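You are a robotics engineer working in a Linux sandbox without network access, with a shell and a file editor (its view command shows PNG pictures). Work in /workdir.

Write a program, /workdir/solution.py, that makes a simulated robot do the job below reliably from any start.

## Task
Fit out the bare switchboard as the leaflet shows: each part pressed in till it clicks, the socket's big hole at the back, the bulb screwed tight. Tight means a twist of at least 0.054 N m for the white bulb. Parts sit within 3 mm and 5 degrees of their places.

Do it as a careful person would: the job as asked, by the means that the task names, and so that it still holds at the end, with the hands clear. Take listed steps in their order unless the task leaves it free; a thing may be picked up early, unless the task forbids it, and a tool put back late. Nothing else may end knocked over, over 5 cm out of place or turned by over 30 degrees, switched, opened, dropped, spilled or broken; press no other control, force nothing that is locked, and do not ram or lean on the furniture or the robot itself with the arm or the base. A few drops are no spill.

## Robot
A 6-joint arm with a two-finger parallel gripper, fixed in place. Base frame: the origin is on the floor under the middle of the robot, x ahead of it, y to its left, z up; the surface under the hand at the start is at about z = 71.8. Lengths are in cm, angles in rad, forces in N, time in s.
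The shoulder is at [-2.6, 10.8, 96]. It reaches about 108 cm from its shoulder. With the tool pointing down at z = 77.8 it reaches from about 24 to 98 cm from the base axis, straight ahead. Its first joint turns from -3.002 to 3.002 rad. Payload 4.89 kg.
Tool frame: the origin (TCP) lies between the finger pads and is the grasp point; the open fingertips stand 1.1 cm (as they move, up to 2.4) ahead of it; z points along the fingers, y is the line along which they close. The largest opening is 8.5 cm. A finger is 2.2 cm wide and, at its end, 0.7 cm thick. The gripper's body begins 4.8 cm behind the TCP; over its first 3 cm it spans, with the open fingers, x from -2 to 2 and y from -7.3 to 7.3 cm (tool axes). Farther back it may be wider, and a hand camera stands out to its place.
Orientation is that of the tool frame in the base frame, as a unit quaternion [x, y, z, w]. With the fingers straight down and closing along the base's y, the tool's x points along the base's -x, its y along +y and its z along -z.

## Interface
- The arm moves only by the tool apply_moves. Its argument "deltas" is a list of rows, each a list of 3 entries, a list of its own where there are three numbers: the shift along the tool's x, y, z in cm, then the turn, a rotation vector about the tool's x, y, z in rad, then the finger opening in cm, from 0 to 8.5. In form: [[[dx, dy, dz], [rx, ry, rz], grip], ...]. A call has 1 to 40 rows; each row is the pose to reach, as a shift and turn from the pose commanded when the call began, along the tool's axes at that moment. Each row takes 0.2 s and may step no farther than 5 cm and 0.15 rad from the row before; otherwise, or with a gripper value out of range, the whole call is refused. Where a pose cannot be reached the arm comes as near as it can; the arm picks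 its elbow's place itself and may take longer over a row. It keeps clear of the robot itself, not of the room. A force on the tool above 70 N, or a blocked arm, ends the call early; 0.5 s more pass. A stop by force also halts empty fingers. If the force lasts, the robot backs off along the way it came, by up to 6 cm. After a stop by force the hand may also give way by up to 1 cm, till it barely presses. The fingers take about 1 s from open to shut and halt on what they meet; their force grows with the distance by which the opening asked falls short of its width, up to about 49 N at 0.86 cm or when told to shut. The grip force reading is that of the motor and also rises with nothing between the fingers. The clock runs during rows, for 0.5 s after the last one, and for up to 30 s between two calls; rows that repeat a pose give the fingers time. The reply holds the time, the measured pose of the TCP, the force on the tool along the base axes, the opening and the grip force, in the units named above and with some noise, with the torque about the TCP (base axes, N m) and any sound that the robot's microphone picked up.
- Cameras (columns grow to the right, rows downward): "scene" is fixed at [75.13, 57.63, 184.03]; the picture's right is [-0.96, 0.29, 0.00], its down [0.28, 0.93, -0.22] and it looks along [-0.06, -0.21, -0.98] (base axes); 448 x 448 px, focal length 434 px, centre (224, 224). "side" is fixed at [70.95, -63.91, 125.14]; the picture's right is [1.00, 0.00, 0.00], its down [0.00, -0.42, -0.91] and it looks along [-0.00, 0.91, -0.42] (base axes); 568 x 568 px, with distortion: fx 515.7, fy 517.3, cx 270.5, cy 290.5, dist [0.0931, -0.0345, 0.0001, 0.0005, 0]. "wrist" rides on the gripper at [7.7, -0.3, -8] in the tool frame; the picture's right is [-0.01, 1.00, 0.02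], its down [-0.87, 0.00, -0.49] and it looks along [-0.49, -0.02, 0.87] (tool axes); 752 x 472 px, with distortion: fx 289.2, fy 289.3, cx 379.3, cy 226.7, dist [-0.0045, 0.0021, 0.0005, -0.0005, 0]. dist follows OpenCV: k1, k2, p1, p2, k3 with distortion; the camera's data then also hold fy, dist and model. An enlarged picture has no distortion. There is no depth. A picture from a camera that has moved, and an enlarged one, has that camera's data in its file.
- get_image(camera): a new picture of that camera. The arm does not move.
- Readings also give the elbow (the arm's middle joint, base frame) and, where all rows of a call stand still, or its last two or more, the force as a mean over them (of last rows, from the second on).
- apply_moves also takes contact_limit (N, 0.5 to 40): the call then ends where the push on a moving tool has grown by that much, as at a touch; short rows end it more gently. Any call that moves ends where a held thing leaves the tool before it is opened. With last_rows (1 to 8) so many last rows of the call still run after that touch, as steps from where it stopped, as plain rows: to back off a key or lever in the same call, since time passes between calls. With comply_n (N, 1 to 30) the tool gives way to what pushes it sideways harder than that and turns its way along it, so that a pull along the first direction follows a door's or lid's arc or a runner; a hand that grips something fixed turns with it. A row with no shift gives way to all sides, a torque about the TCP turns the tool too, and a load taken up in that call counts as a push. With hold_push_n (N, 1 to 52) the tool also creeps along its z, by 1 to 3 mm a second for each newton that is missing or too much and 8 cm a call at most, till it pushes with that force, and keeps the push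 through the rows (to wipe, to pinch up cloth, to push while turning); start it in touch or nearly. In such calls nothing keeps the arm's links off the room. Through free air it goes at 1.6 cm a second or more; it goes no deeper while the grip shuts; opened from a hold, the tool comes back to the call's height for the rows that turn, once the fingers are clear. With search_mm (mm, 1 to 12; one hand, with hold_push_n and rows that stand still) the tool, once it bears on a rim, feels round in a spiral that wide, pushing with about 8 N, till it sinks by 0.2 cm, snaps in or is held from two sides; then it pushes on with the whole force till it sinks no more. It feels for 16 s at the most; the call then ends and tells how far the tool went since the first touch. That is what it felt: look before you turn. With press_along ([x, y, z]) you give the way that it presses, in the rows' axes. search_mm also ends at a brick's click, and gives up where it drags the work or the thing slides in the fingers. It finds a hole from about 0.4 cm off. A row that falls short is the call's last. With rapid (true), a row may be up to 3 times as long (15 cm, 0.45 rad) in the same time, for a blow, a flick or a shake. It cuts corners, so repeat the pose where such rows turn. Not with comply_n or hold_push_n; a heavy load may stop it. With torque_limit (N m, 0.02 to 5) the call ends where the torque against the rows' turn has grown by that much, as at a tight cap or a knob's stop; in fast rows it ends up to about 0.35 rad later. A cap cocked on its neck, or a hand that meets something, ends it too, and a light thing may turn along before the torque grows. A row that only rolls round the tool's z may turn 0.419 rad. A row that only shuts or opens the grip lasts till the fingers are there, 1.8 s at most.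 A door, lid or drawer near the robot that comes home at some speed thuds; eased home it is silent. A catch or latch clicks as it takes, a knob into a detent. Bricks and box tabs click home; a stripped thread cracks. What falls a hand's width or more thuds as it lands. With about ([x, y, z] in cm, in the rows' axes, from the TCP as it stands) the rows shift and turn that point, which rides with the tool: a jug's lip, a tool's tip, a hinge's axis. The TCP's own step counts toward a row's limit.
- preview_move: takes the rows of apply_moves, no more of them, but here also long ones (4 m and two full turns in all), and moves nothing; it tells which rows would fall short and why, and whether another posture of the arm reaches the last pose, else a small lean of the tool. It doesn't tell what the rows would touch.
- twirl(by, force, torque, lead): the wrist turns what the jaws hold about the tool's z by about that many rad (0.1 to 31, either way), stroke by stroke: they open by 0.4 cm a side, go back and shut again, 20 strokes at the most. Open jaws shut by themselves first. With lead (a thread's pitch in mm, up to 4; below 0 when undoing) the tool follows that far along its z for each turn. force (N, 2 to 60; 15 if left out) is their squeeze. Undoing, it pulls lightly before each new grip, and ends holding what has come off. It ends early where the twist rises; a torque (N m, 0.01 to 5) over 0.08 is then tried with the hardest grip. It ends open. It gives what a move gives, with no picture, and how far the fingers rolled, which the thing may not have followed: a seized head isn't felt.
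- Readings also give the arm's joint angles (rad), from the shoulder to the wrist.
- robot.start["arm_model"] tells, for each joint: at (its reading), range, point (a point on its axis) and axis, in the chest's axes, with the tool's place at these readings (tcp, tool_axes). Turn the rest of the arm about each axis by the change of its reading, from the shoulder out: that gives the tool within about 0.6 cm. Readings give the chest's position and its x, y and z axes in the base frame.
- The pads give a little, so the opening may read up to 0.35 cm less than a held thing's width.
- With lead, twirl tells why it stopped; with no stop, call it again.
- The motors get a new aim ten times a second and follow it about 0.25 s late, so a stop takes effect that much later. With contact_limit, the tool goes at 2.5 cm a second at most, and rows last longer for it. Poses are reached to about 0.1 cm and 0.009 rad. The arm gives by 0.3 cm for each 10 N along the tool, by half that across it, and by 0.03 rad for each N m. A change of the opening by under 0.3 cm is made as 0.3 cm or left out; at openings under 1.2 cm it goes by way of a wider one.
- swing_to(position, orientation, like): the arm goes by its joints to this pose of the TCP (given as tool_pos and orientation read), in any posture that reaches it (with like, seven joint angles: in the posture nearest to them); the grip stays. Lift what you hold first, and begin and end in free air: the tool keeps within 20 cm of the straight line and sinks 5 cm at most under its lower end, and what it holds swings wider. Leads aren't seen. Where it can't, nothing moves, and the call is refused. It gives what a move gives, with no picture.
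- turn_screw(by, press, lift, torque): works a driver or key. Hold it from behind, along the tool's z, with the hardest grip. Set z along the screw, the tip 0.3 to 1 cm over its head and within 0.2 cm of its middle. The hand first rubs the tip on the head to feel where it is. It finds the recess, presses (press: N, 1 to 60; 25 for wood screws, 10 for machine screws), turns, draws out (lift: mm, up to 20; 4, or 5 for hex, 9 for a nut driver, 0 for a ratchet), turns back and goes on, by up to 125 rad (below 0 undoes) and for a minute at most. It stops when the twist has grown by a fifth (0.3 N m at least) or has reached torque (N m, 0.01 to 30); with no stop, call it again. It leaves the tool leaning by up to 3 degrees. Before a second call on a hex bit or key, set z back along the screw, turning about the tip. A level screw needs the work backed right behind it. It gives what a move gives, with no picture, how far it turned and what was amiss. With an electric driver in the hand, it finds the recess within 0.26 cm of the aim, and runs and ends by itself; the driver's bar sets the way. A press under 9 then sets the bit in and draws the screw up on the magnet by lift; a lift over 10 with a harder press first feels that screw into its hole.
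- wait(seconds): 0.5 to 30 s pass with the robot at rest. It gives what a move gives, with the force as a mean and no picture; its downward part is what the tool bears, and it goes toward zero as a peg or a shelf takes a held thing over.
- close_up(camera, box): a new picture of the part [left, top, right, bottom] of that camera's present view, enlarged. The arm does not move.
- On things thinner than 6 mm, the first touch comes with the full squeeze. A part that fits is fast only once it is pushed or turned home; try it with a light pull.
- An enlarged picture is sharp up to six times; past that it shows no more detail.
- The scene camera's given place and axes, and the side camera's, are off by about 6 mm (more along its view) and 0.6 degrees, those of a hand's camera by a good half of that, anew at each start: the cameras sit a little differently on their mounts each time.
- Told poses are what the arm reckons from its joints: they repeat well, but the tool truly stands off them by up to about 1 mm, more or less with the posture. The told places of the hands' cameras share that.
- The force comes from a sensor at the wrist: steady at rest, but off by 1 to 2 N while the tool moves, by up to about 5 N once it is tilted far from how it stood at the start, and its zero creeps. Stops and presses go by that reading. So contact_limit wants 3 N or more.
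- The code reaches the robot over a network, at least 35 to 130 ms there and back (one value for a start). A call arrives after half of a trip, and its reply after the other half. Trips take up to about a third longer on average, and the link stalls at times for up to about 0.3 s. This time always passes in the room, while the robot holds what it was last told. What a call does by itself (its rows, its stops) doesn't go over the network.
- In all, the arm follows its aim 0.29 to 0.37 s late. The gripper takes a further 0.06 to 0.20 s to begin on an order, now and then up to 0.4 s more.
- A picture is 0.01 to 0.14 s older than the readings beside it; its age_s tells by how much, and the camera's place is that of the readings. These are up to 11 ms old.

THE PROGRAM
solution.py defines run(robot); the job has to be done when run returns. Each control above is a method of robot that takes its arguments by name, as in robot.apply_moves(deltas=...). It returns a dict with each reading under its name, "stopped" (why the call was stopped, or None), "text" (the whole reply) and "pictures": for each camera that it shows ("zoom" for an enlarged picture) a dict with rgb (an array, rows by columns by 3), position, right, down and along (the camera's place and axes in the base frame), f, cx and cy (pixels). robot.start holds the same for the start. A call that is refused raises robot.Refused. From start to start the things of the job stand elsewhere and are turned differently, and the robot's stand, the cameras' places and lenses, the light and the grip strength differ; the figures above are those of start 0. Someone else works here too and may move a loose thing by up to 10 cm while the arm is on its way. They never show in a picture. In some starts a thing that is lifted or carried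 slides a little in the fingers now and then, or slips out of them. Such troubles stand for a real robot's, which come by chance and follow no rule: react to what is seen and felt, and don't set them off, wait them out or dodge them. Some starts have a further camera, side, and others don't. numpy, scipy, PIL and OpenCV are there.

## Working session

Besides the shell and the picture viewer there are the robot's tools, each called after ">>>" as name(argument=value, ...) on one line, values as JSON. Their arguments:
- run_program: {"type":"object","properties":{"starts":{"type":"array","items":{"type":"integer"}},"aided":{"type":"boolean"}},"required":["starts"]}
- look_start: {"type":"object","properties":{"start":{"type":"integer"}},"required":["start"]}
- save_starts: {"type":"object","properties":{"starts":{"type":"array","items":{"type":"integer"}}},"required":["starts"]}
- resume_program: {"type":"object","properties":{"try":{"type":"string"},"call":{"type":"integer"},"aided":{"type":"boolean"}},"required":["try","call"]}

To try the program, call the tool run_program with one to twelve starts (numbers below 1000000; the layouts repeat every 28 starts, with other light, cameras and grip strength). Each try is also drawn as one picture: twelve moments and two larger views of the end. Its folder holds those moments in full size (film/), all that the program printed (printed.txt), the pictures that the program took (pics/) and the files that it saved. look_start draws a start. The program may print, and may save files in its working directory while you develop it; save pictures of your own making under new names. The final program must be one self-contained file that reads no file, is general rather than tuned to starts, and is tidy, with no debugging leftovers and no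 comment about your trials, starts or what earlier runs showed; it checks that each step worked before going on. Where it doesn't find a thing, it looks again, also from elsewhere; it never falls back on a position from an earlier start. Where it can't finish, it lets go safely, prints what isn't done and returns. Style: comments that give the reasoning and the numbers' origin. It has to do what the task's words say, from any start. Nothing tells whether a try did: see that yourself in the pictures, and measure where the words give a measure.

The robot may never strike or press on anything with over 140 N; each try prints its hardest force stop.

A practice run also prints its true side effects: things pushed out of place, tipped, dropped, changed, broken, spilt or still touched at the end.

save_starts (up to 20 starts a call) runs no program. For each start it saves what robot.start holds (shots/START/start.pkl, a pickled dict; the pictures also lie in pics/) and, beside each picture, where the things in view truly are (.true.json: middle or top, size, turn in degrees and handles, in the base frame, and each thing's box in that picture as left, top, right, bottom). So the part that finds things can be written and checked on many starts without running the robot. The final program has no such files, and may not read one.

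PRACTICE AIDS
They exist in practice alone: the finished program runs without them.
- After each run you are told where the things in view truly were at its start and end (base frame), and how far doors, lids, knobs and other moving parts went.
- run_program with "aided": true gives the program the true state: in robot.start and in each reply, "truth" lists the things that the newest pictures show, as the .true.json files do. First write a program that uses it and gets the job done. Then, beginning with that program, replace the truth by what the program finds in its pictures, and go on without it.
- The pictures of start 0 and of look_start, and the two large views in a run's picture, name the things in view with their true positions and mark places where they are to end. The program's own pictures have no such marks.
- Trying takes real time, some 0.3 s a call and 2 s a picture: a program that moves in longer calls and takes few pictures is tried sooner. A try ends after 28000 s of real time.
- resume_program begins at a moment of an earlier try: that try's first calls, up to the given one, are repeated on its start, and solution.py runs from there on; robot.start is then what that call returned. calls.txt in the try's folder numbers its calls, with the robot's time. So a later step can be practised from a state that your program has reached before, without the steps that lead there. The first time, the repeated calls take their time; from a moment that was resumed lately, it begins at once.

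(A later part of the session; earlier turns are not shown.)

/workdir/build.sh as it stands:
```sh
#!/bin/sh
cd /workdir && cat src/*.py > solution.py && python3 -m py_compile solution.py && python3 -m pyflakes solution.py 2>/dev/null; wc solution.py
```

```bash
cd /workdir && cp solution.py sol_final2.py && sed -n 1,520p solution.py
```

```text
"""Fit out the switchboard as its leaflet shows.

The board, the tray and the parts are found by fitting solid models of them to the edges in the pictures.
The parts are then fitted in the leaflet's order. Each is measured anew just before it is gripped and again in the
fingers, and is stood up on the tray first if it lies awkwardly. It counts as fitted once its click was heard (for
the bulb: its twist was felt) and two views show it in its seat. What slips out or is moved away is sought again.

Lengths are in cm, angles in rad, forces in N. A pose is a 4 x 4 matrix in the base frame.
"""
import collections
import contextlib
import functools
import itertools

import cv2
import numpy as np
from scipy.optimize import least_squares
from scipy.spatial import ConvexHull
from scipy.spatial.transform import Rotation

# ------------------------------------------------------------------ geometry

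X, Y, Z = np.eye(3)
DOWN = np.diag([-1.0, 1.0, -1.0])  # fingers down, closing along y, camera toward the robot
norm = np.linalg.norm


def unit(v):
    return v / np.maximum(norm(v, axis=-1, keepdims=True), 1e-9)


def turn(vector):
    return cv2.Rodrigues(np.asarray(vector, float))[0]


def turn_vector(matrix):
    return Rotation.from_matrix(matrix[:3, :3]).as_rotvec()


def turn_onto(a, b):
    """The least turn that takes the unit vector a to b."""
    axis = np.cross(a, b)
    angle = np.arctan2(norm(axis), np.dot(a, b))
    if norm(axis) < 1e-6:
        axis = np.cross(a, Y if abs(a[1]) < 0.9 else X)
    return turn(unit(axis) * angle)


def pose(rotation=np.eye(3), place=(0, 0, 0)):
    result = np.eye(4)
    result[:3, :3], result[:3, 3] = rotation, place
    return result


def inverse(T):
    return pose(T[:3, :3].T, -T[:3, :3].T @ T[:3, 3])


def apply(T, points):
    return np.asarray(points, float) @ T[:3, :3].T + T[:3, 3]


def shifted(T, by):
    return pose(T[:3, :3], T[:3, 3] + by)


def turned(T, vector, about):
    R = turn(vector)
    return pose(R, about - R @ about) @ T


def heading(v):
    return np.arctan2(v[1], v[0])


def tilt(T):
    return np.arccos(np.clip(T[2, 2], -1, 1))


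def levelled(T, z=None):
    return pose(turn(Z * heading(T[:, 0])), (T[0, 3], T[1, 3], T[2, 3] if z is None else z))


def wrap(angle):
    return (angle + np.pi) % (2 * np.pi) - np.pi


def grid(*axes):
    return np.array(list(itertools.product(*axes)), float)


# ------------------------------------------------------------------ shapes

HUES = ("white", "bright", "dark", "orange", "vivid", "red", "blue", "brass", "steel", "wood")


def circle(radius, z, x=0.0, y=0.0, n=24):
    a = np.arange(n) * 2 * np.pi / n
    return np.column_stack([x + radius * np.cos(a), y + radius * np.sin(a), np.full(n, z)])


def oblong(width, length, z, x=0.0, y=0.0):
    return np.array([[x + i * width / 2, y + j * length / 2, z] for i, j in ((-1, -1), (1, -1), (1, 1), (-1, 1))])


def box(width, length, z0, z1, x=0.0, y=0.0):
    return np.vstack([oblong(width, length, z, x, y) for z in (z0, z1)])


def rod(radius, z0, z1, x=0.0, y=0.0, n=24):
    return np.vstack([circle(radius, z, x, y, n) for z in (z0, z1)])


def rounded(core, radius):
    """The corners of a solid that is the core grown by a radius."""
    ways = unit(np.array([w for w in grid(*[(-1, 0, 1)] * 3) if w.any()]))
    return (core[:, None] + radius * ways).reshape(-1, 3)


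def along_edge(a, b, spacing):
    """An edge cut into pieces (middle, direction, length)."""
    n = max(1, round(norm(b - a) / spacing))
    return [(a + (b - a) * (i + 0.5) / n, unit(b - a), norm(b - a) / n) for i in range(n)]


def along_outline(outline, spacing):
    return [piece for a, b in zip(outline, np.roll(outline, -1, 0)) for piece in along_edge(a, b, spacing)]


class Shape:
    """A thing made of convex solids (colour, corners) and of flat marks on them (colour, outline)."""

    def __init__(self, solids, marks=(), scale=1.0, spacing=0.3):
        self.colours = [colour for colour, _ in solids]
        self.solids = [corners * scale for _, corners in solids]
        self.marks = [(colour, outline * scale) for colour, outline in marks]
        self.corners = np.vstack(self.solids)
        self.middle = (self.corners.min(0) + self.corners.max(0)) / 2
        self.radius = norm(self.corners - self.middle, axis=1).max()
        planes, edges, patches = [], [], []
        for index, (colour, corners) in enumerate(zip(self.colours, self.solids)):
            hull = ConvexHull(corners)
            normals = hull.equations[:, :3]
            planes.append(np.unique(hull.equations.round(6), axis=0))
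            for face, (vertices, neighbours) in enumerate(zip(hull.simplices, hull.neighbors)):
                for k, other in enumerate(neighbours):
                    bend = normals[face] @ normals[other]
                    if other > face and bend < 0.9999:
                        # A bend of under 53 degrees is a facet of something round: it shows only as outline.
                        edges += [(*piece, normals[face], normals[other], bend < 0.6, False, index, colour)
                                  for piece in along_edge(*corners[np.delete(vertices, k)], spacing)]
            patches += [(point, normal, index, HUES.index(colour))
                        for point, normal in self._scatter(hull, 2 * spacing)]
        for colour, outline in self.marks:
            normal = unit(np.cross(outline[1] - outline[0], outline[2] - outline[1]))
            edges += [(*piece, normal, np.cross(piece[1], normal), True, True, -1, colour)
                      for piece in along_outline(outline, spacing)]
        self.planes = np.vstack(planes)
        self.first_plane = np.cumsum([0] + [len(p) for p in planes[:-1]])
        (self.point, self.tangent, self.length, self.face_a, self.face_b, self.sharp, self.is_mark, self.owner,
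         self.edge_colour) = map(np.array, zip(*edges))
        self.patch, self.patch_normal, self.patch_owner, self.patch_hue = map(np.array, zip(*patches))

    @staticmethod
    def _scatter(hull, spacing):
        """Points spread evenly over a hull's faces (by an additive sequence), with their normals."""
        a, b, c = hull.points[hull.simplices].transpose(1, 0, 2)
        area = np.cumsum(norm(np.cross(b - a, c - a), axis=1)) / 2
        i = np.arange(max(4, int(area[-1] / spacing ** 2))) + 0.5
        face = np.searchsorted(area, i / len(i) * area[-1])
        u, v = np.sqrt(i * 0.7548777 % 1)[:, None], (i * 0.5698403 % 1)[:, None]
        return zip((1 - u) * a[face] + u * (1 - v) * b[face] + u * v * c[face], hull.equations[face, :3])

    def distance(self, points):
        """How far points (in the shape's frame) lie outside it, at least; below 0 inside."""
        heights = points @ self.planes[:, :3].T + self.planes[:, 3]
        return np.maximum.reduceat(heights, self.first_plane, axis=1).min(1)

    def hides(self, points, eye, owner=None):
        """Whether a solid, other than a point's own, lies between that point and the eye."""
        height = points @ self.planes[:, :3].T + self.planes[:, 3] + 0.004
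        rise = (eye - points) @ self.planes[:, :3].T
        cut = -height / np.where(abs(rise) < 1e-9, 1e-9, rise)
        enter = np.maximum.reduceat(np.where(rise < -1e-9, cut, 0), self.first_plane, axis=1)
        leave = np.minimum.reduceat(np.where(rise < -1e-9, 1, cut), self.first_plane, axis=1)
        crossed = np.minimum(leave, 1) > np.maximum(enter, 0)
        if owner is not None:
            crossed &= owner[:, None] != np.arange(len(self.solids))
        return crossed.any(1)

    def edges_seen(self, eye):
        """The edge pieces that show from the eye, and for each whether it bounds its solid or mark."""
        sight = eye - self.point
        a, b = (sight * self.face_a).sum(1) > 0, (sight * self.face_b).sum(1) > 0
        index = np.flatnonzero(np.where(self.is_mark, a, (a != b) | (a & self.sharp)))
        index = index[~self.hides(self.point[index], eye, self.owner[index])]
        return index, np.where(self.is_mark, self.edge_colour != "crease", a != b)[index]

    def patches_seen(self, eye):
        index = np.flatnonzero((unit(eye - self.patch) * self.patch_normal).sum(1) > 0.3)
        return index[~self.hides(self.patch[index], eye, self.patch_owner[index])]


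# ------------------------------------------------------------------ the parts
# All sizes were measured by fitting these models to close pictures. They hold for a board 26 cm long;
# the whole kit comes larger or smaller by one factor, which is measured on the board at the start.
# A part's frame has its origin in the middle of its foot and z up. The board's frame has its origin in
# the middle of its top, x to the right and y to the back, as in the leaflet's view from above.


def switch_solids(width, rocker_colour):
    return [("dark", box(width - 0.43, 4.17, 0, 1.4)), ("white", box(width, 4.6, 1.4, 2.2)),
            (rocker_colour, rounded(box(width - 1.32, 2.68, 2.2, 2.71), 0.15))]


def adaptor_body():
    corners = [(side * x, y) for side in (1, -1) for x, y in ((0.55, 1.39), (1.11, -1.09))]
    return np.vstack([rod(r, z0, z1, x, y, 16)
                      for x, y in corners for r, z0, z1 in ((0.71, 1.53, 3.46), (0.61, 1.41, 3.58))])


def bulb_glass():
    rings = [circle(2.26 * np.cos(a), 4.99 + 2.26 * np.sin(a), n=16) for a in np.radians(range(-20, 90, 20))]
    return np.vstack([circle(1.2, 1.78, n=16)] + rings)


PINS = ((0, 1.28, 0.36), (0.95, -0.94, 0.26), (-0.95, -0.94, 0.26))  # x, y, radius; the big one is at the back


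def grip(axis, width, z0, z1, length=0.0, y=0.0):
    """Two faces to grip: the closing axis (None: any way across a round part), their distance, middle and size."""
    return axis, width, np.array([0, y, (z0 + z1) / 2]), np.array([length, z1 - z0])


# folds: in how many turns about z the part looks the same (0: round). depth: how far it sinks into its seat.
# press: (closing axis, opening, z) at which the fingertips bear evenly on its top, clear of rockers and shafts.
# blob: the colours that give it away. rests: its axes that usually point up.
# twins: turns (degrees) that hardly show; about z, or for a round part about x.
KINDS = {
    "bulb holder": dict(
        solids=[("dark", rod(1.9, 0, 1.4)), ("white", rod(2.51, 1.4, 2.2)), ("brass", rod(1.56, 2.5, 4.1))],
        marks=[("bore", circle(1.12, 4.1))],
        grips=[grip(None, 3.1, 2.5, 4.1), grip(None, 5.0, 1.4, 2.2)],
        folds=0, depth=1.4, press=(None, 1.9, 4.1), blob=["bright"], rests=[Z]),
    "socket": dict(
        solids=[("dark", box(4.57, 4.57, 0, 1.4)), ("white", box(5, 5, 1.4, 3))],
        marks=[("hole", circle(r + 0.02, 3, x, y, 12)) for x, y, r in PINS],
        grips=[grip(X, 5.0, 1.4, 3.0, 5.0), grip(Y, 5.0, 1.4, 3.0, 5.0)],
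        folds=1, depth=1.4, press=(None, 0, 3.0), blob=["bright"], rests=[Z], twins=(90, 180, 270)),
    "fuse base": dict(
        solids=[("white", box(2.58, 4.78, 0, 1.4)), ("white", box(3, 5.2, 1.4, 2.6))],
        marks=[("hole", oblong(1.05, 0.35, 2.6, 0, y)) for y in (1.4, -1.4)],
        grips=[grip(X, 3.0, 1.4, 2.6, 5.2), grip(Y, 5.2, 1.4, 2.6, 3.0)],
        folds=2, depth=1.4, press=(None, 0, 2.6), blob=["bright"], rests=[Z]),
    "pilot lamp": dict(
        solids=[("dark", np.vstack([circle(0.7, 0), rod(0.8, 0.1, 1.4)])),
                ("orange", np.vstack([rod(1.05, 1.4, 2.5), circle(0.7, 2.9)]))],
        marks=[("crease", circle(0.7, 2.9))],
        grips=[grip(None, 2.1, 1.4, 2.5), grip(Z, 2.9, 0.95, 1.95, 1.0)],
        folds=0, depth=1.4, press=(None, 0, 2.9), blob=["vivid"], rests=[Z, X, -Z]),
    "white switch": dict(
        solids=switch_solids(2.6, "white"), marks=[],
        grips=[grip(X, 2.6, 1.4, 2.2, 4.6), grip(Y, 4.6, 1.4, 2.2, 2.6)],
        folds=2, depth=1.4, press=(Y, 3.6, 2.2), blob=["bright"], rests=[Z]),
    "regulator": dict(
        solids=[("dark", box(4.17, 4.17, 0, 1.4)), ("white", box(4.6, 4.6, 1.4, 2.35)),
                ("steel", np.vstack([rod(0.3, 2.35, 3.2, n=12), circle(0.2, 3.35, n=12)]))],
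        marks=[("hole", circle(0.1, 2.37, x, y, 8)) for x, y, _ in circle(1.86, 0, n=8)],
        grips=[grip(X, 4.6, 1.4, 2.35, 4.6), grip(Y, 4.6, 1.4, 2.35, 4.6)],
        folds=4, depth=1.4, press=(None, 1.4, 2.35), blob=["bright"], rests=[Z]),
    "red switch": dict(
        solids=switch_solids(3.0, "red"), marks=[],
        grips=[grip(X, 3.0, 1.4, 2.2, 4.6), grip(Y, 4.6, 1.4, 2.2, 3.0)],
        folds=2, depth=1.4, press=(Y, 3.6, 2.2), blob=["red", "bright"], rests=[Z]),
    "fuse carrier": dict(
        solids=[("white", box(2.39, 4.79, 1, 1.75)), ("white", rounded(box(0.87, 3.5, 1.75, 2.94), 0.25))]
        + [("brass", box(0.97, 0.28, 0, 1, 0, y)) for y in (1.4, -1.4)], marks=[],
        grips=[grip(X, 1.4, 1.75, 3.0, 3.5), grip(Y, 4.8, 1.0, 1.75, 2.4), grip(Y, 4.0, 1.75, 3.0, 0.9)],
        folds=2, depth=1.0, press=(None, 0, 3.2), blob=["bright"], rests=[Z, X - 0.36 * Z]),
    "knob": dict(
        solids=[("dark", np.vstack([rod(1.4, 0, 1.03), circle(1.32, 1.75), circle(1.2, 1.9)]))],
        marks=[("hole", circle(0.33, 0, n=12)[::-1])],
        grips=[grip(None, 2.78, 0.0, 1.5)],
        folds=0, depth=0.95, press=(None, 0, 1.9), blob=["dark"], rests=[Z, -Z], twins=(180,)),
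    "adaptor": dict(
        solids=[("blue", adaptor_body())] + [("brass", rod(r, 0, 1.41, x, y, 12)) for x, y, r in PINS], marks=[],
        grips=[grip(Y, 3.9, 1.5, 3.45, 1.1, 0.15), grip(X, 3.64, 1.5, 3.45, 0, -1.09)],
        folds=1, depth=1.4, press=(None, 0, 3.58), blob=["blue"], rests=[Z, X, -X, Y], twins=(80, 120, 180, 240, 280)),
    "bulb": dict(
        solids=[("steel", np.vstack([circle(0.88, 0), rod(1.09, 0.2, 1.78)])), ("white", bulb_glass())], marks=[],
        grips=[grip(None, 4.45, 4.95, 5.05), grip(None, 2.18, 0.2, 1.78)],
        folds=0, depth=1.6, press=None, blob=["bright"], rests=[Z, X + 0.25 * Z]),
}
TUMBLED = {0: [X, -Z], 1: [X, -X, Y, -Y, -Z], 2: [X, Y, -Z], 4: [X, -Z]}  # other rests, by the number of folds
SURE, LIKELY = 0.74, 0.57  # likeness of a part that is beyond doubt, and the least that counts

# The leaflet's steps 2 to 7 in their order: the part, and where its foot ends in the board's frame.
STEPS = [("bulb holder", (-8.5, 3.4, -1.4)), ("socket", (8.5, 3.4, -1.4)),
         ("fuse base", (-2, 3.4, -1.4)), ("pilot lamp", (2.6, 3.4, -1.4)),
         ("white switch", (-10, -4, -1.4)), ("white switch", (-5.2, -4, -1.4)),
         ("regulator", (1.5, -4, -1.4)), ("red switch", (8.5, -4, -1.4)),
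         ("fuse carrier", (-2, 3.4, 0.2)), ("knob", (1.5, -4, 1.0)),
         ("adaptor", (8.5, 3.4, 0.2)), ("bulb", (-8.5, 3.4, 1.18))]
SHORT_CATCH = ("white switch", "red switch", "knob")  # these jump by 1 mm as they click in, the others by 4
GOES_ON = {"fuse carrier": "fuse base", "knob": "regulator", "adaptor": "socket", "bulb": "bulb holder"}

ROUGH_TABLE = 71.8  # as the task tells it, good to about 1 cm; only the first search starts from it
SIZES = (0.94, 1.0, 1.06)  # the kit's sizes that this search tries
BOARD_HEIGHT = 4.0
BOARD_SOLIDS = [("wood", box(26, 16, -3.6, 0))]  # it stands on feet
BOARD_HOLES = [circle(1.93, 0, -8.5, 3.4), oblong(4.64, 4.64, 0, 8.5, 3.4), oblong(2.64, 4.84, 0, -2, 3.4),
               circle(0.82, 0, 2.6, 3.4), oblong(2.24, 4.24, 0, -10, -4), oblong(2.24, 4.24, 0, -5.2, -4),
               oblong(4.24, 4.24, 0, 1.5, -4), oblong(2.64, 4.24, 0, 8.5, -4)]
BOARD_MARKS = [("hole", hole) for hole in BOARD_HOLES] + [
    ("screw", circle(0.317, 0, x, y, 8)) for x, y, _ in oblong(24.4, 14.4, 0)]

# The wooden tray that the parts come on, with a raised rack along its back; its origin is on the table.
TRAY_TOP = 0.85
TRAY_SOLIDS = [("wood", box(31, 22, 0, TRAY_TOP)), ("wood", box(22, 7, TRAY_TOP, 1.75, 3.7, 7))]
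RACK_HOLES = np.array([[x, 7, 0] for x in (-4.3, 3.8, 11.4)])
TRAY_OUTLINES = [oblong(31, 22, 0), oblong(22, 7, 0, 3.7, 7)]

# The leaflet is a card that leans back over a foot plate; its origin is the middle of its lower edge.
LEAFLET_CARD = np.array([[x, y + back, z] for x in (-20, 20) for y, z in ((0, 0), (12.8, 27.2)) for back in (0, 0.15)])
LEAFLET_BULK = np.vstack([LEAFLET_CARD * [1.02, 1, 1.01] - 0.4 * Y,
                          oblong(40, 13, 0, 0, 6.5), oblong(26, 18.4, 0, 0, 9.2)])
LEAFLET_FOOT = box(40, 18.4, 0, 0.3, 0, 9.2)

# ------------------------------------------------------------------ the hand's shape

PAD_WIDTH, PAD_THICKNESS, PAD_LENGTH = 2.2, 0.75, 3.75
WIDE_OPEN = 8.5


def tip_reach(opening):
    """How far the fingertips stand ahead of the TCP: each pad swings on a link 5.75 cm long."""
    return np.sqrt(5.75 ** 2 - (opening / 2 - 0.57) ** 2) - 3.32


def hand_boxes(opening):
    """Boxes (low corner, high corner) round the hand in the tool frame, read off side views of it.
    The first four are the fingers."""
    y, tip = opening / 2, tip_reach(opening)
    paired = [(1.1, y, y + PAD_THICKNESS, tip - PAD_LENGTH, tip), (0.75, y + 0.7, y + 1.4, tip - 4.3, tip - 0.55),
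              (1.45, y + 0.1, y + 1.8, tip - 5.3, tip - 3.7), (1.95, y, y + 3.4, -6, tip - 4.3),
              (1.95, 0, 7.3, -10, -4.8), (1.3, y + 1.5, min(7.5, y + 4.8), -5, tip - 5.5)]
    boxes = [[(-x, *ends[:1], z0), (x, *ends[1:], z1)]
             for x, y0, y1, z0, z1 in paired for ends in ((y0, y1), (-y1, -y0))]
    return np.array(boxes + [[(-3.9, -3.9, -29), (3.9, 3.9, -10)], [(-5.5, -1.5, -12.2), (-3, 1.5, -8.1)],
                             [(3, -2.1, -12.8), (10.2, 2.1, -7.4)]])


@functools.lru_cache(None)
def hand_points(opening):
    """Points all over the fingers, and points all over the rest of the hand."""
    def skin(low, high, spacing):
        points = grid(*[np.linspace(a, b, int((b - a) / spacing) + 2) for a, b in zip(low, high)])
        return points[((points == low) | (points == high)).any(1)]
    boxes = hand_boxes(opening)
    return np.vstack([skin(*b, 0.4) for b in boxes[:4]]), np.vstack([skin(*b, 1.3) for b in boxes[4:]])


# ------------------------------------------------------------------ pictures and fitting


def camera_pose(picture):
    axes = np.column_stack([picture["right"], picture["down"], picture["along"]])
    return pose(Rotation.from_matrix(axes).as_matrix(), picture["position"])


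class View:
    """A picture without distortion, with its camera and with a mask of what the hand covers."""

    def __init__(self, picture, mount=np.eye(4), cast=1.0):
        self.rgb, self.f, self.cast = np.ascontiguousarray(picture["rgb"]), picture["f"], np.float32(cast)
        self.centre = np.array([picture["cx"], picture["cy"]]) - 0.5  # pixel i spans i to i + 1
        if "dist" in picture:
            lens = np.array([[self.f, 0, self.centre[0]], [0, picture["fy"], self.centre[1]], [0, 0, 1]])
            ideal = lens.copy()
            ideal[1, 1] = self.f
            self.rgb = cv2.undistort(self.rgb, lens, np.array(picture["dist"], float), None, ideal)
        self.size = np.array(self.rgb.shape[1::-1])
        self.told = camera_pose(picture)
        self.pose = self.told @ mount
        self.free = np.ones(self.rgb.shape[:2], np.uint8)
        self._tones, self._lines = {}, {}

    @property
    def eye(self):
        return self.pose[:3, 3]

    def project(self, points):
        local = (points - self.eye) @ self.pose[:3, :3]
        return self.centre + self.f * local[..., :2] / np.maximum(local[..., 2:], 0.5)

    def rays(self, pixels):
        flat = (np.asarray(pixels, float) - self.centre) / self.f
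        return unit(np.concatenate([flat, np.ones_like(flat[..., :1])], -1)) @ self.pose[:3, :3].T

    def on_level(self, pixels, z):
        rays = self.rays(pixels)
        return self.eye + rays * (z - self.eye[2]) / rays[..., 2:]

    def density(self, point):
        """Pixels to the cm at a point."""
        return self.f / max(3.0, (point - self.eye) @ self.pose[:3, 2])

    def cover(self, corners):
        outline = cv2.convexHull(np.clip(self.project(corners), -9000, 9000).astype(np.int32))
        cv2.fillConvexPoly(self.free, outline, 0)

    def at(self, image, pixels):
        column, row = ((pixels[..., i] + 0.5).astype(np.int32).clip(0, self.size[i] - 1) for i in (0, 1))
        return image.reshape(-1, *image.shape[2:]).take(row * self.size[0] + column, axis=0)

    def shows(self, pixels):
        return (pixels > 2).all(-1) & (pixels < self.size - 3).all(-1) & (self.at(self.free, pixels) > 0)

    def tone(self, blur=1):
        """The square root of the colours, so that edges in the dark count about as much as bright ones."""
        if blur not in self._tones:
            self._tones[blur] = cv2.GaussianBlur(np.sqrt(self.rgb.astype(np.float32) + 8), (0, 0), blur)
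        return self._tones[blur]

    def greys(self):
        """The tints of all pixels that are nearly grey."""
        rgb = cv2.blur(self.rgb, (3, 3)).astype(np.float32)
        grey = rgb[(rgb.min(2) > 0.65 * rgb.max(2)) & (rgb.max(2) < 245) & (rgb.min(2) > 40)]
        return grey / grey.mean(1, keepdims=True)

    def colours(self):
        """For each pixel, which of the HUES it may be. The limits take in the parts' colours in any light;
        "bright" and "vivid" are the cores of white and orange, which little else shares."""
        raw = cv2.blur(self.rgb, (3, 3)).astype(np.float32)
        rgb = (raw + 1) / self.cast
        r, g, b = np.moveaxis(rgb, -1, 0)
        low, high = rgb.min(2), rgb.max(2)
        white = min(255, max(np.percentile(low, 99), 2.6 * np.median(low)))  # the counter has a third of its brightness
        pale, warm = low > 0.62 * high, (b < 0.65 * r) & (g > 0.55 * r)
        blue = (b > 1.35 * r) & (b - r > 18)
        r = r * np.interp(raw[..., 0], (235, 255), (1, 1.25))  # overexposed, red reads too low and orange looks yellow
        return np.dstack([pale & (low > 0.42 * white), pale & (low > 0.64 * white),
                          (high < 0.5 * white) & (high - low < 24),
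                          (b < 0.6 * r) & (g < 0.8 * r) & (g - b > 0.09 * r) & (r - g > 35),
                          (b < 0.54 * r) & (g < 0.75 * r) & (g - b > 0.12 * r) & (r - g > 45),
                          (g < 0.57 * r) & (g - b < 0.22 * r) & (r > 100), blue, warm, low > 0.5 * high, warm])

    def lines(self, spread):
        spread = round(1.25 ** round(np.log(max(spread, 1)) / np.log(1.25)), 2)
        if spread not in self._lines:
            self._lines[spread] = line_map(self.tone(), cv2.erode(self.free, np.ones((5, 5))), spread)
        return self._lines[spread]


def line_map(tone, valid, spread):
    """The edges of a picture, smeared by spread pixels, as (cos, sin) of twice their direction.
    Its product with that of a model's edge is about 1 on a like edge, and averages to 0 in clutter."""
    dx, dy = cv2.Sobel(tone, -1, 1, 0) / 4, cv2.Sobel(tone, -1, 0, 1) / 4
    xx, yy, xy = (dx * dx).sum(2), (dy * dy).sum(2), (dx * dy).sum(2)
    thin = cv2.Canny((dx * 1000).astype(np.int16), (dy * 1000).astype(np.int16), 60, 100, L2gradient=True) > 0
    lines = np.dstack([yy - xx, -2 * xy]) * (thin * valid / (xx + yy + 0.3 ** 2))[..., None]
    lines = cv2.GaussianBlur(lines.astype(np.float32), (0, 0), spread) * np.float32(2.5 * spread)
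    return lines / np.maximum(1, norm(lines, axis=2, keepdims=True))


def doubled(direction):
    x, y = np.moveaxis(unit(direction), -1, 0)
    return np.stack([x * x - y * y, 2 * x * y], -1).astype(np.float32)


class Edges:
    """Where a picture shows the edges of a shape, sought within reach (cm) of where a pose puts them."""

    def __init__(self, shape, T, view, reach, others=()):
        index, bounds = shape.edges_seen(apply(inverse(T), view.eye))
        points = apply(T, shape.point[index])
        keep = view.shows(view.project(points)) & ~hidden(points, view.eye, others)
        index, bounds, points = index[keep], bounds[keep], points[keep]
        self.local, self.length, self.colour = shape.point[index], shape.length[index], shape.edge_colour[index]
        self.bounds, self.is_mark, self.view = bounds, shape.is_mark[index], view
        self.plane, self.strength, self.miss = np.zeros((0, 3)), np.zeros(0), np.zeros(0)
        if not len(index):
            return
        pixels = view.project(points)
        along = view.project(points + 0.01 * shape.tangent[index] @ T[:3, :3].T) - pixels
        density = view.f / np.maximum((points - view.eye) @ view.pose[:3, 2], 3)
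        self.length = self.length * np.minimum(1, norm(along, axis=1) / (0.01 * density))  # as foreshortened
        along = unit(along)
        outward = view.project(points + 0.01 * (shape.face_a + shape.face_b)[index] @ T[:3, :3].T) - pixels
        outward[self.is_mark] = (view.project(points + 0.01 * shape.face_b[index] @ T[:3, :3].T) - pixels)[self.is_mark]
        across = along[:, ::-1] * [1, -1]
        across *= np.where((across * outward).sum(1) < 0, -1, 1)[:, None]

        span = np.maximum(2.5, reach * density)
        blur = 1 if np.median(span) < 18 else 2 if np.median(span) < 36 else 4
        steps = np.linspace(-1, 1, 25)
        line = (pixels[:, None] + across[:, None] * (span[:, None] * steps)[..., None])

        def tone(offset):
            where = (line + blur * offset[:, None]).astype(np.float32)
            return cv2.remap(view.tone(blur), where[..., 0], where[..., 1], cv2.INTER_LINEAR,
                             borderMode=cv2.BORDER_REPLICATE)

        change = tone(across) - tone(-across)
        contrast = np.maximum(0, norm(change, axis=2) - 0.7 * norm(tone(along) - tone(-along), axis=2))
        # White plastic is brighter than what lies round it; dark plastic and holes are darker.
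        expected = np.isin(self.colour, ("dark", "hole")).astype(int) - (self.colour == "white")
        likely = np.where((expected * bounds)[:, None] * change.sum(2) < 0, 0.25, 1) * contrast
        peak = np.zeros_like(contrast)
        peak[:, 1:-1] = (contrast[:, 1:-1] > contrast[:, :-2]) & (contrast[:, 1:-1] >= contrast[:, 2:])
        best = np.clip((peak * np.sqrt(likely) * np.exp(-steps ** 2)).argmax(1), 1, len(steps) - 2)
        rows = np.arange(len(best))
        a, b, c = (contrast[rows, best + k] for k in (-1, 0, 1))
        vertex = np.clip((a - c) / np.minimum(2 * (a - 2 * b + c), -1e-9), -0.5, 0.5)  # of a parabola through the peak
        offset = span * (steps[best] + (steps[1] - steps[0]) * vertex)
        found = pixels + across * offset[:, None]
        # Each edge piece found has to lie in a plane through the eye; its normal is kept in the camera's axes.
        self.plane = unit(np.cross(view.rays(found), view.rays(found + along))) @ view.pose[:3, :3]
        self.strength = np.clip(((peak * likely)[rows, best] - 0.08) / 0.35, 0, 1)  # grain alone gives about 0.1
```

```bash
cd /workdir && cat resume.py; cat src/99_dev.py; ls
```

```text
"""resume.py run call: builds solution.py with the job's state after that call"""
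import sys,pickle,base64,os
os.system('./build.sh'); d=pickle.load(open(f'runs/{sys.argv[1]}/snaps.pkl','rb'))[int(sys.argv[2])+1]; d.pop('reply'); d.pop('call')
s=open('solution.py').read().replace('RESUME = None','RESUME = %r'%base64.b64encode(pickle.dumps(d))); open('solution.py','w').write(s)


def run(robot, _run=run, _init=Job.__init__):  # DEV
    def init(j, r):
        _init(j, r); Tap.job = j
        if RESUME:
            restore(j, pickle.loads(base64.b64decode(RESUME))); j.look_round = j.survey = lambda: None
            if ONE_STEP:
                def one(f=j.fit_next): f(); raise Trouble("dev stop")
                j.fit_next = one
    Job.__init__ = init
    try:
        _run(Tap(robot))
    except Exception:
        note(traceback.format_exc()); raise
    finally:
        note("end", time.process_time())
        open("log.txt", "w").write("\n".join(Tap.log) + "\n"); pickle.dump(Tap.snaps, open("snaps.pkl", "wb"))
__pycache__
arity.py
audit.py
build.sh
ed.py
env.sh
exp
final.sh
lg
lib.py
lint.py
mont.py
pics
resume.py
runs
shots
show.py
showc.py
sol_022.py
sol_023.py
sol_030.py
sol_032.py
sol_033.py
sol_035.py
sol_final1.py
sol_final2.py
solution.py
src
start0
tr.py
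v
```

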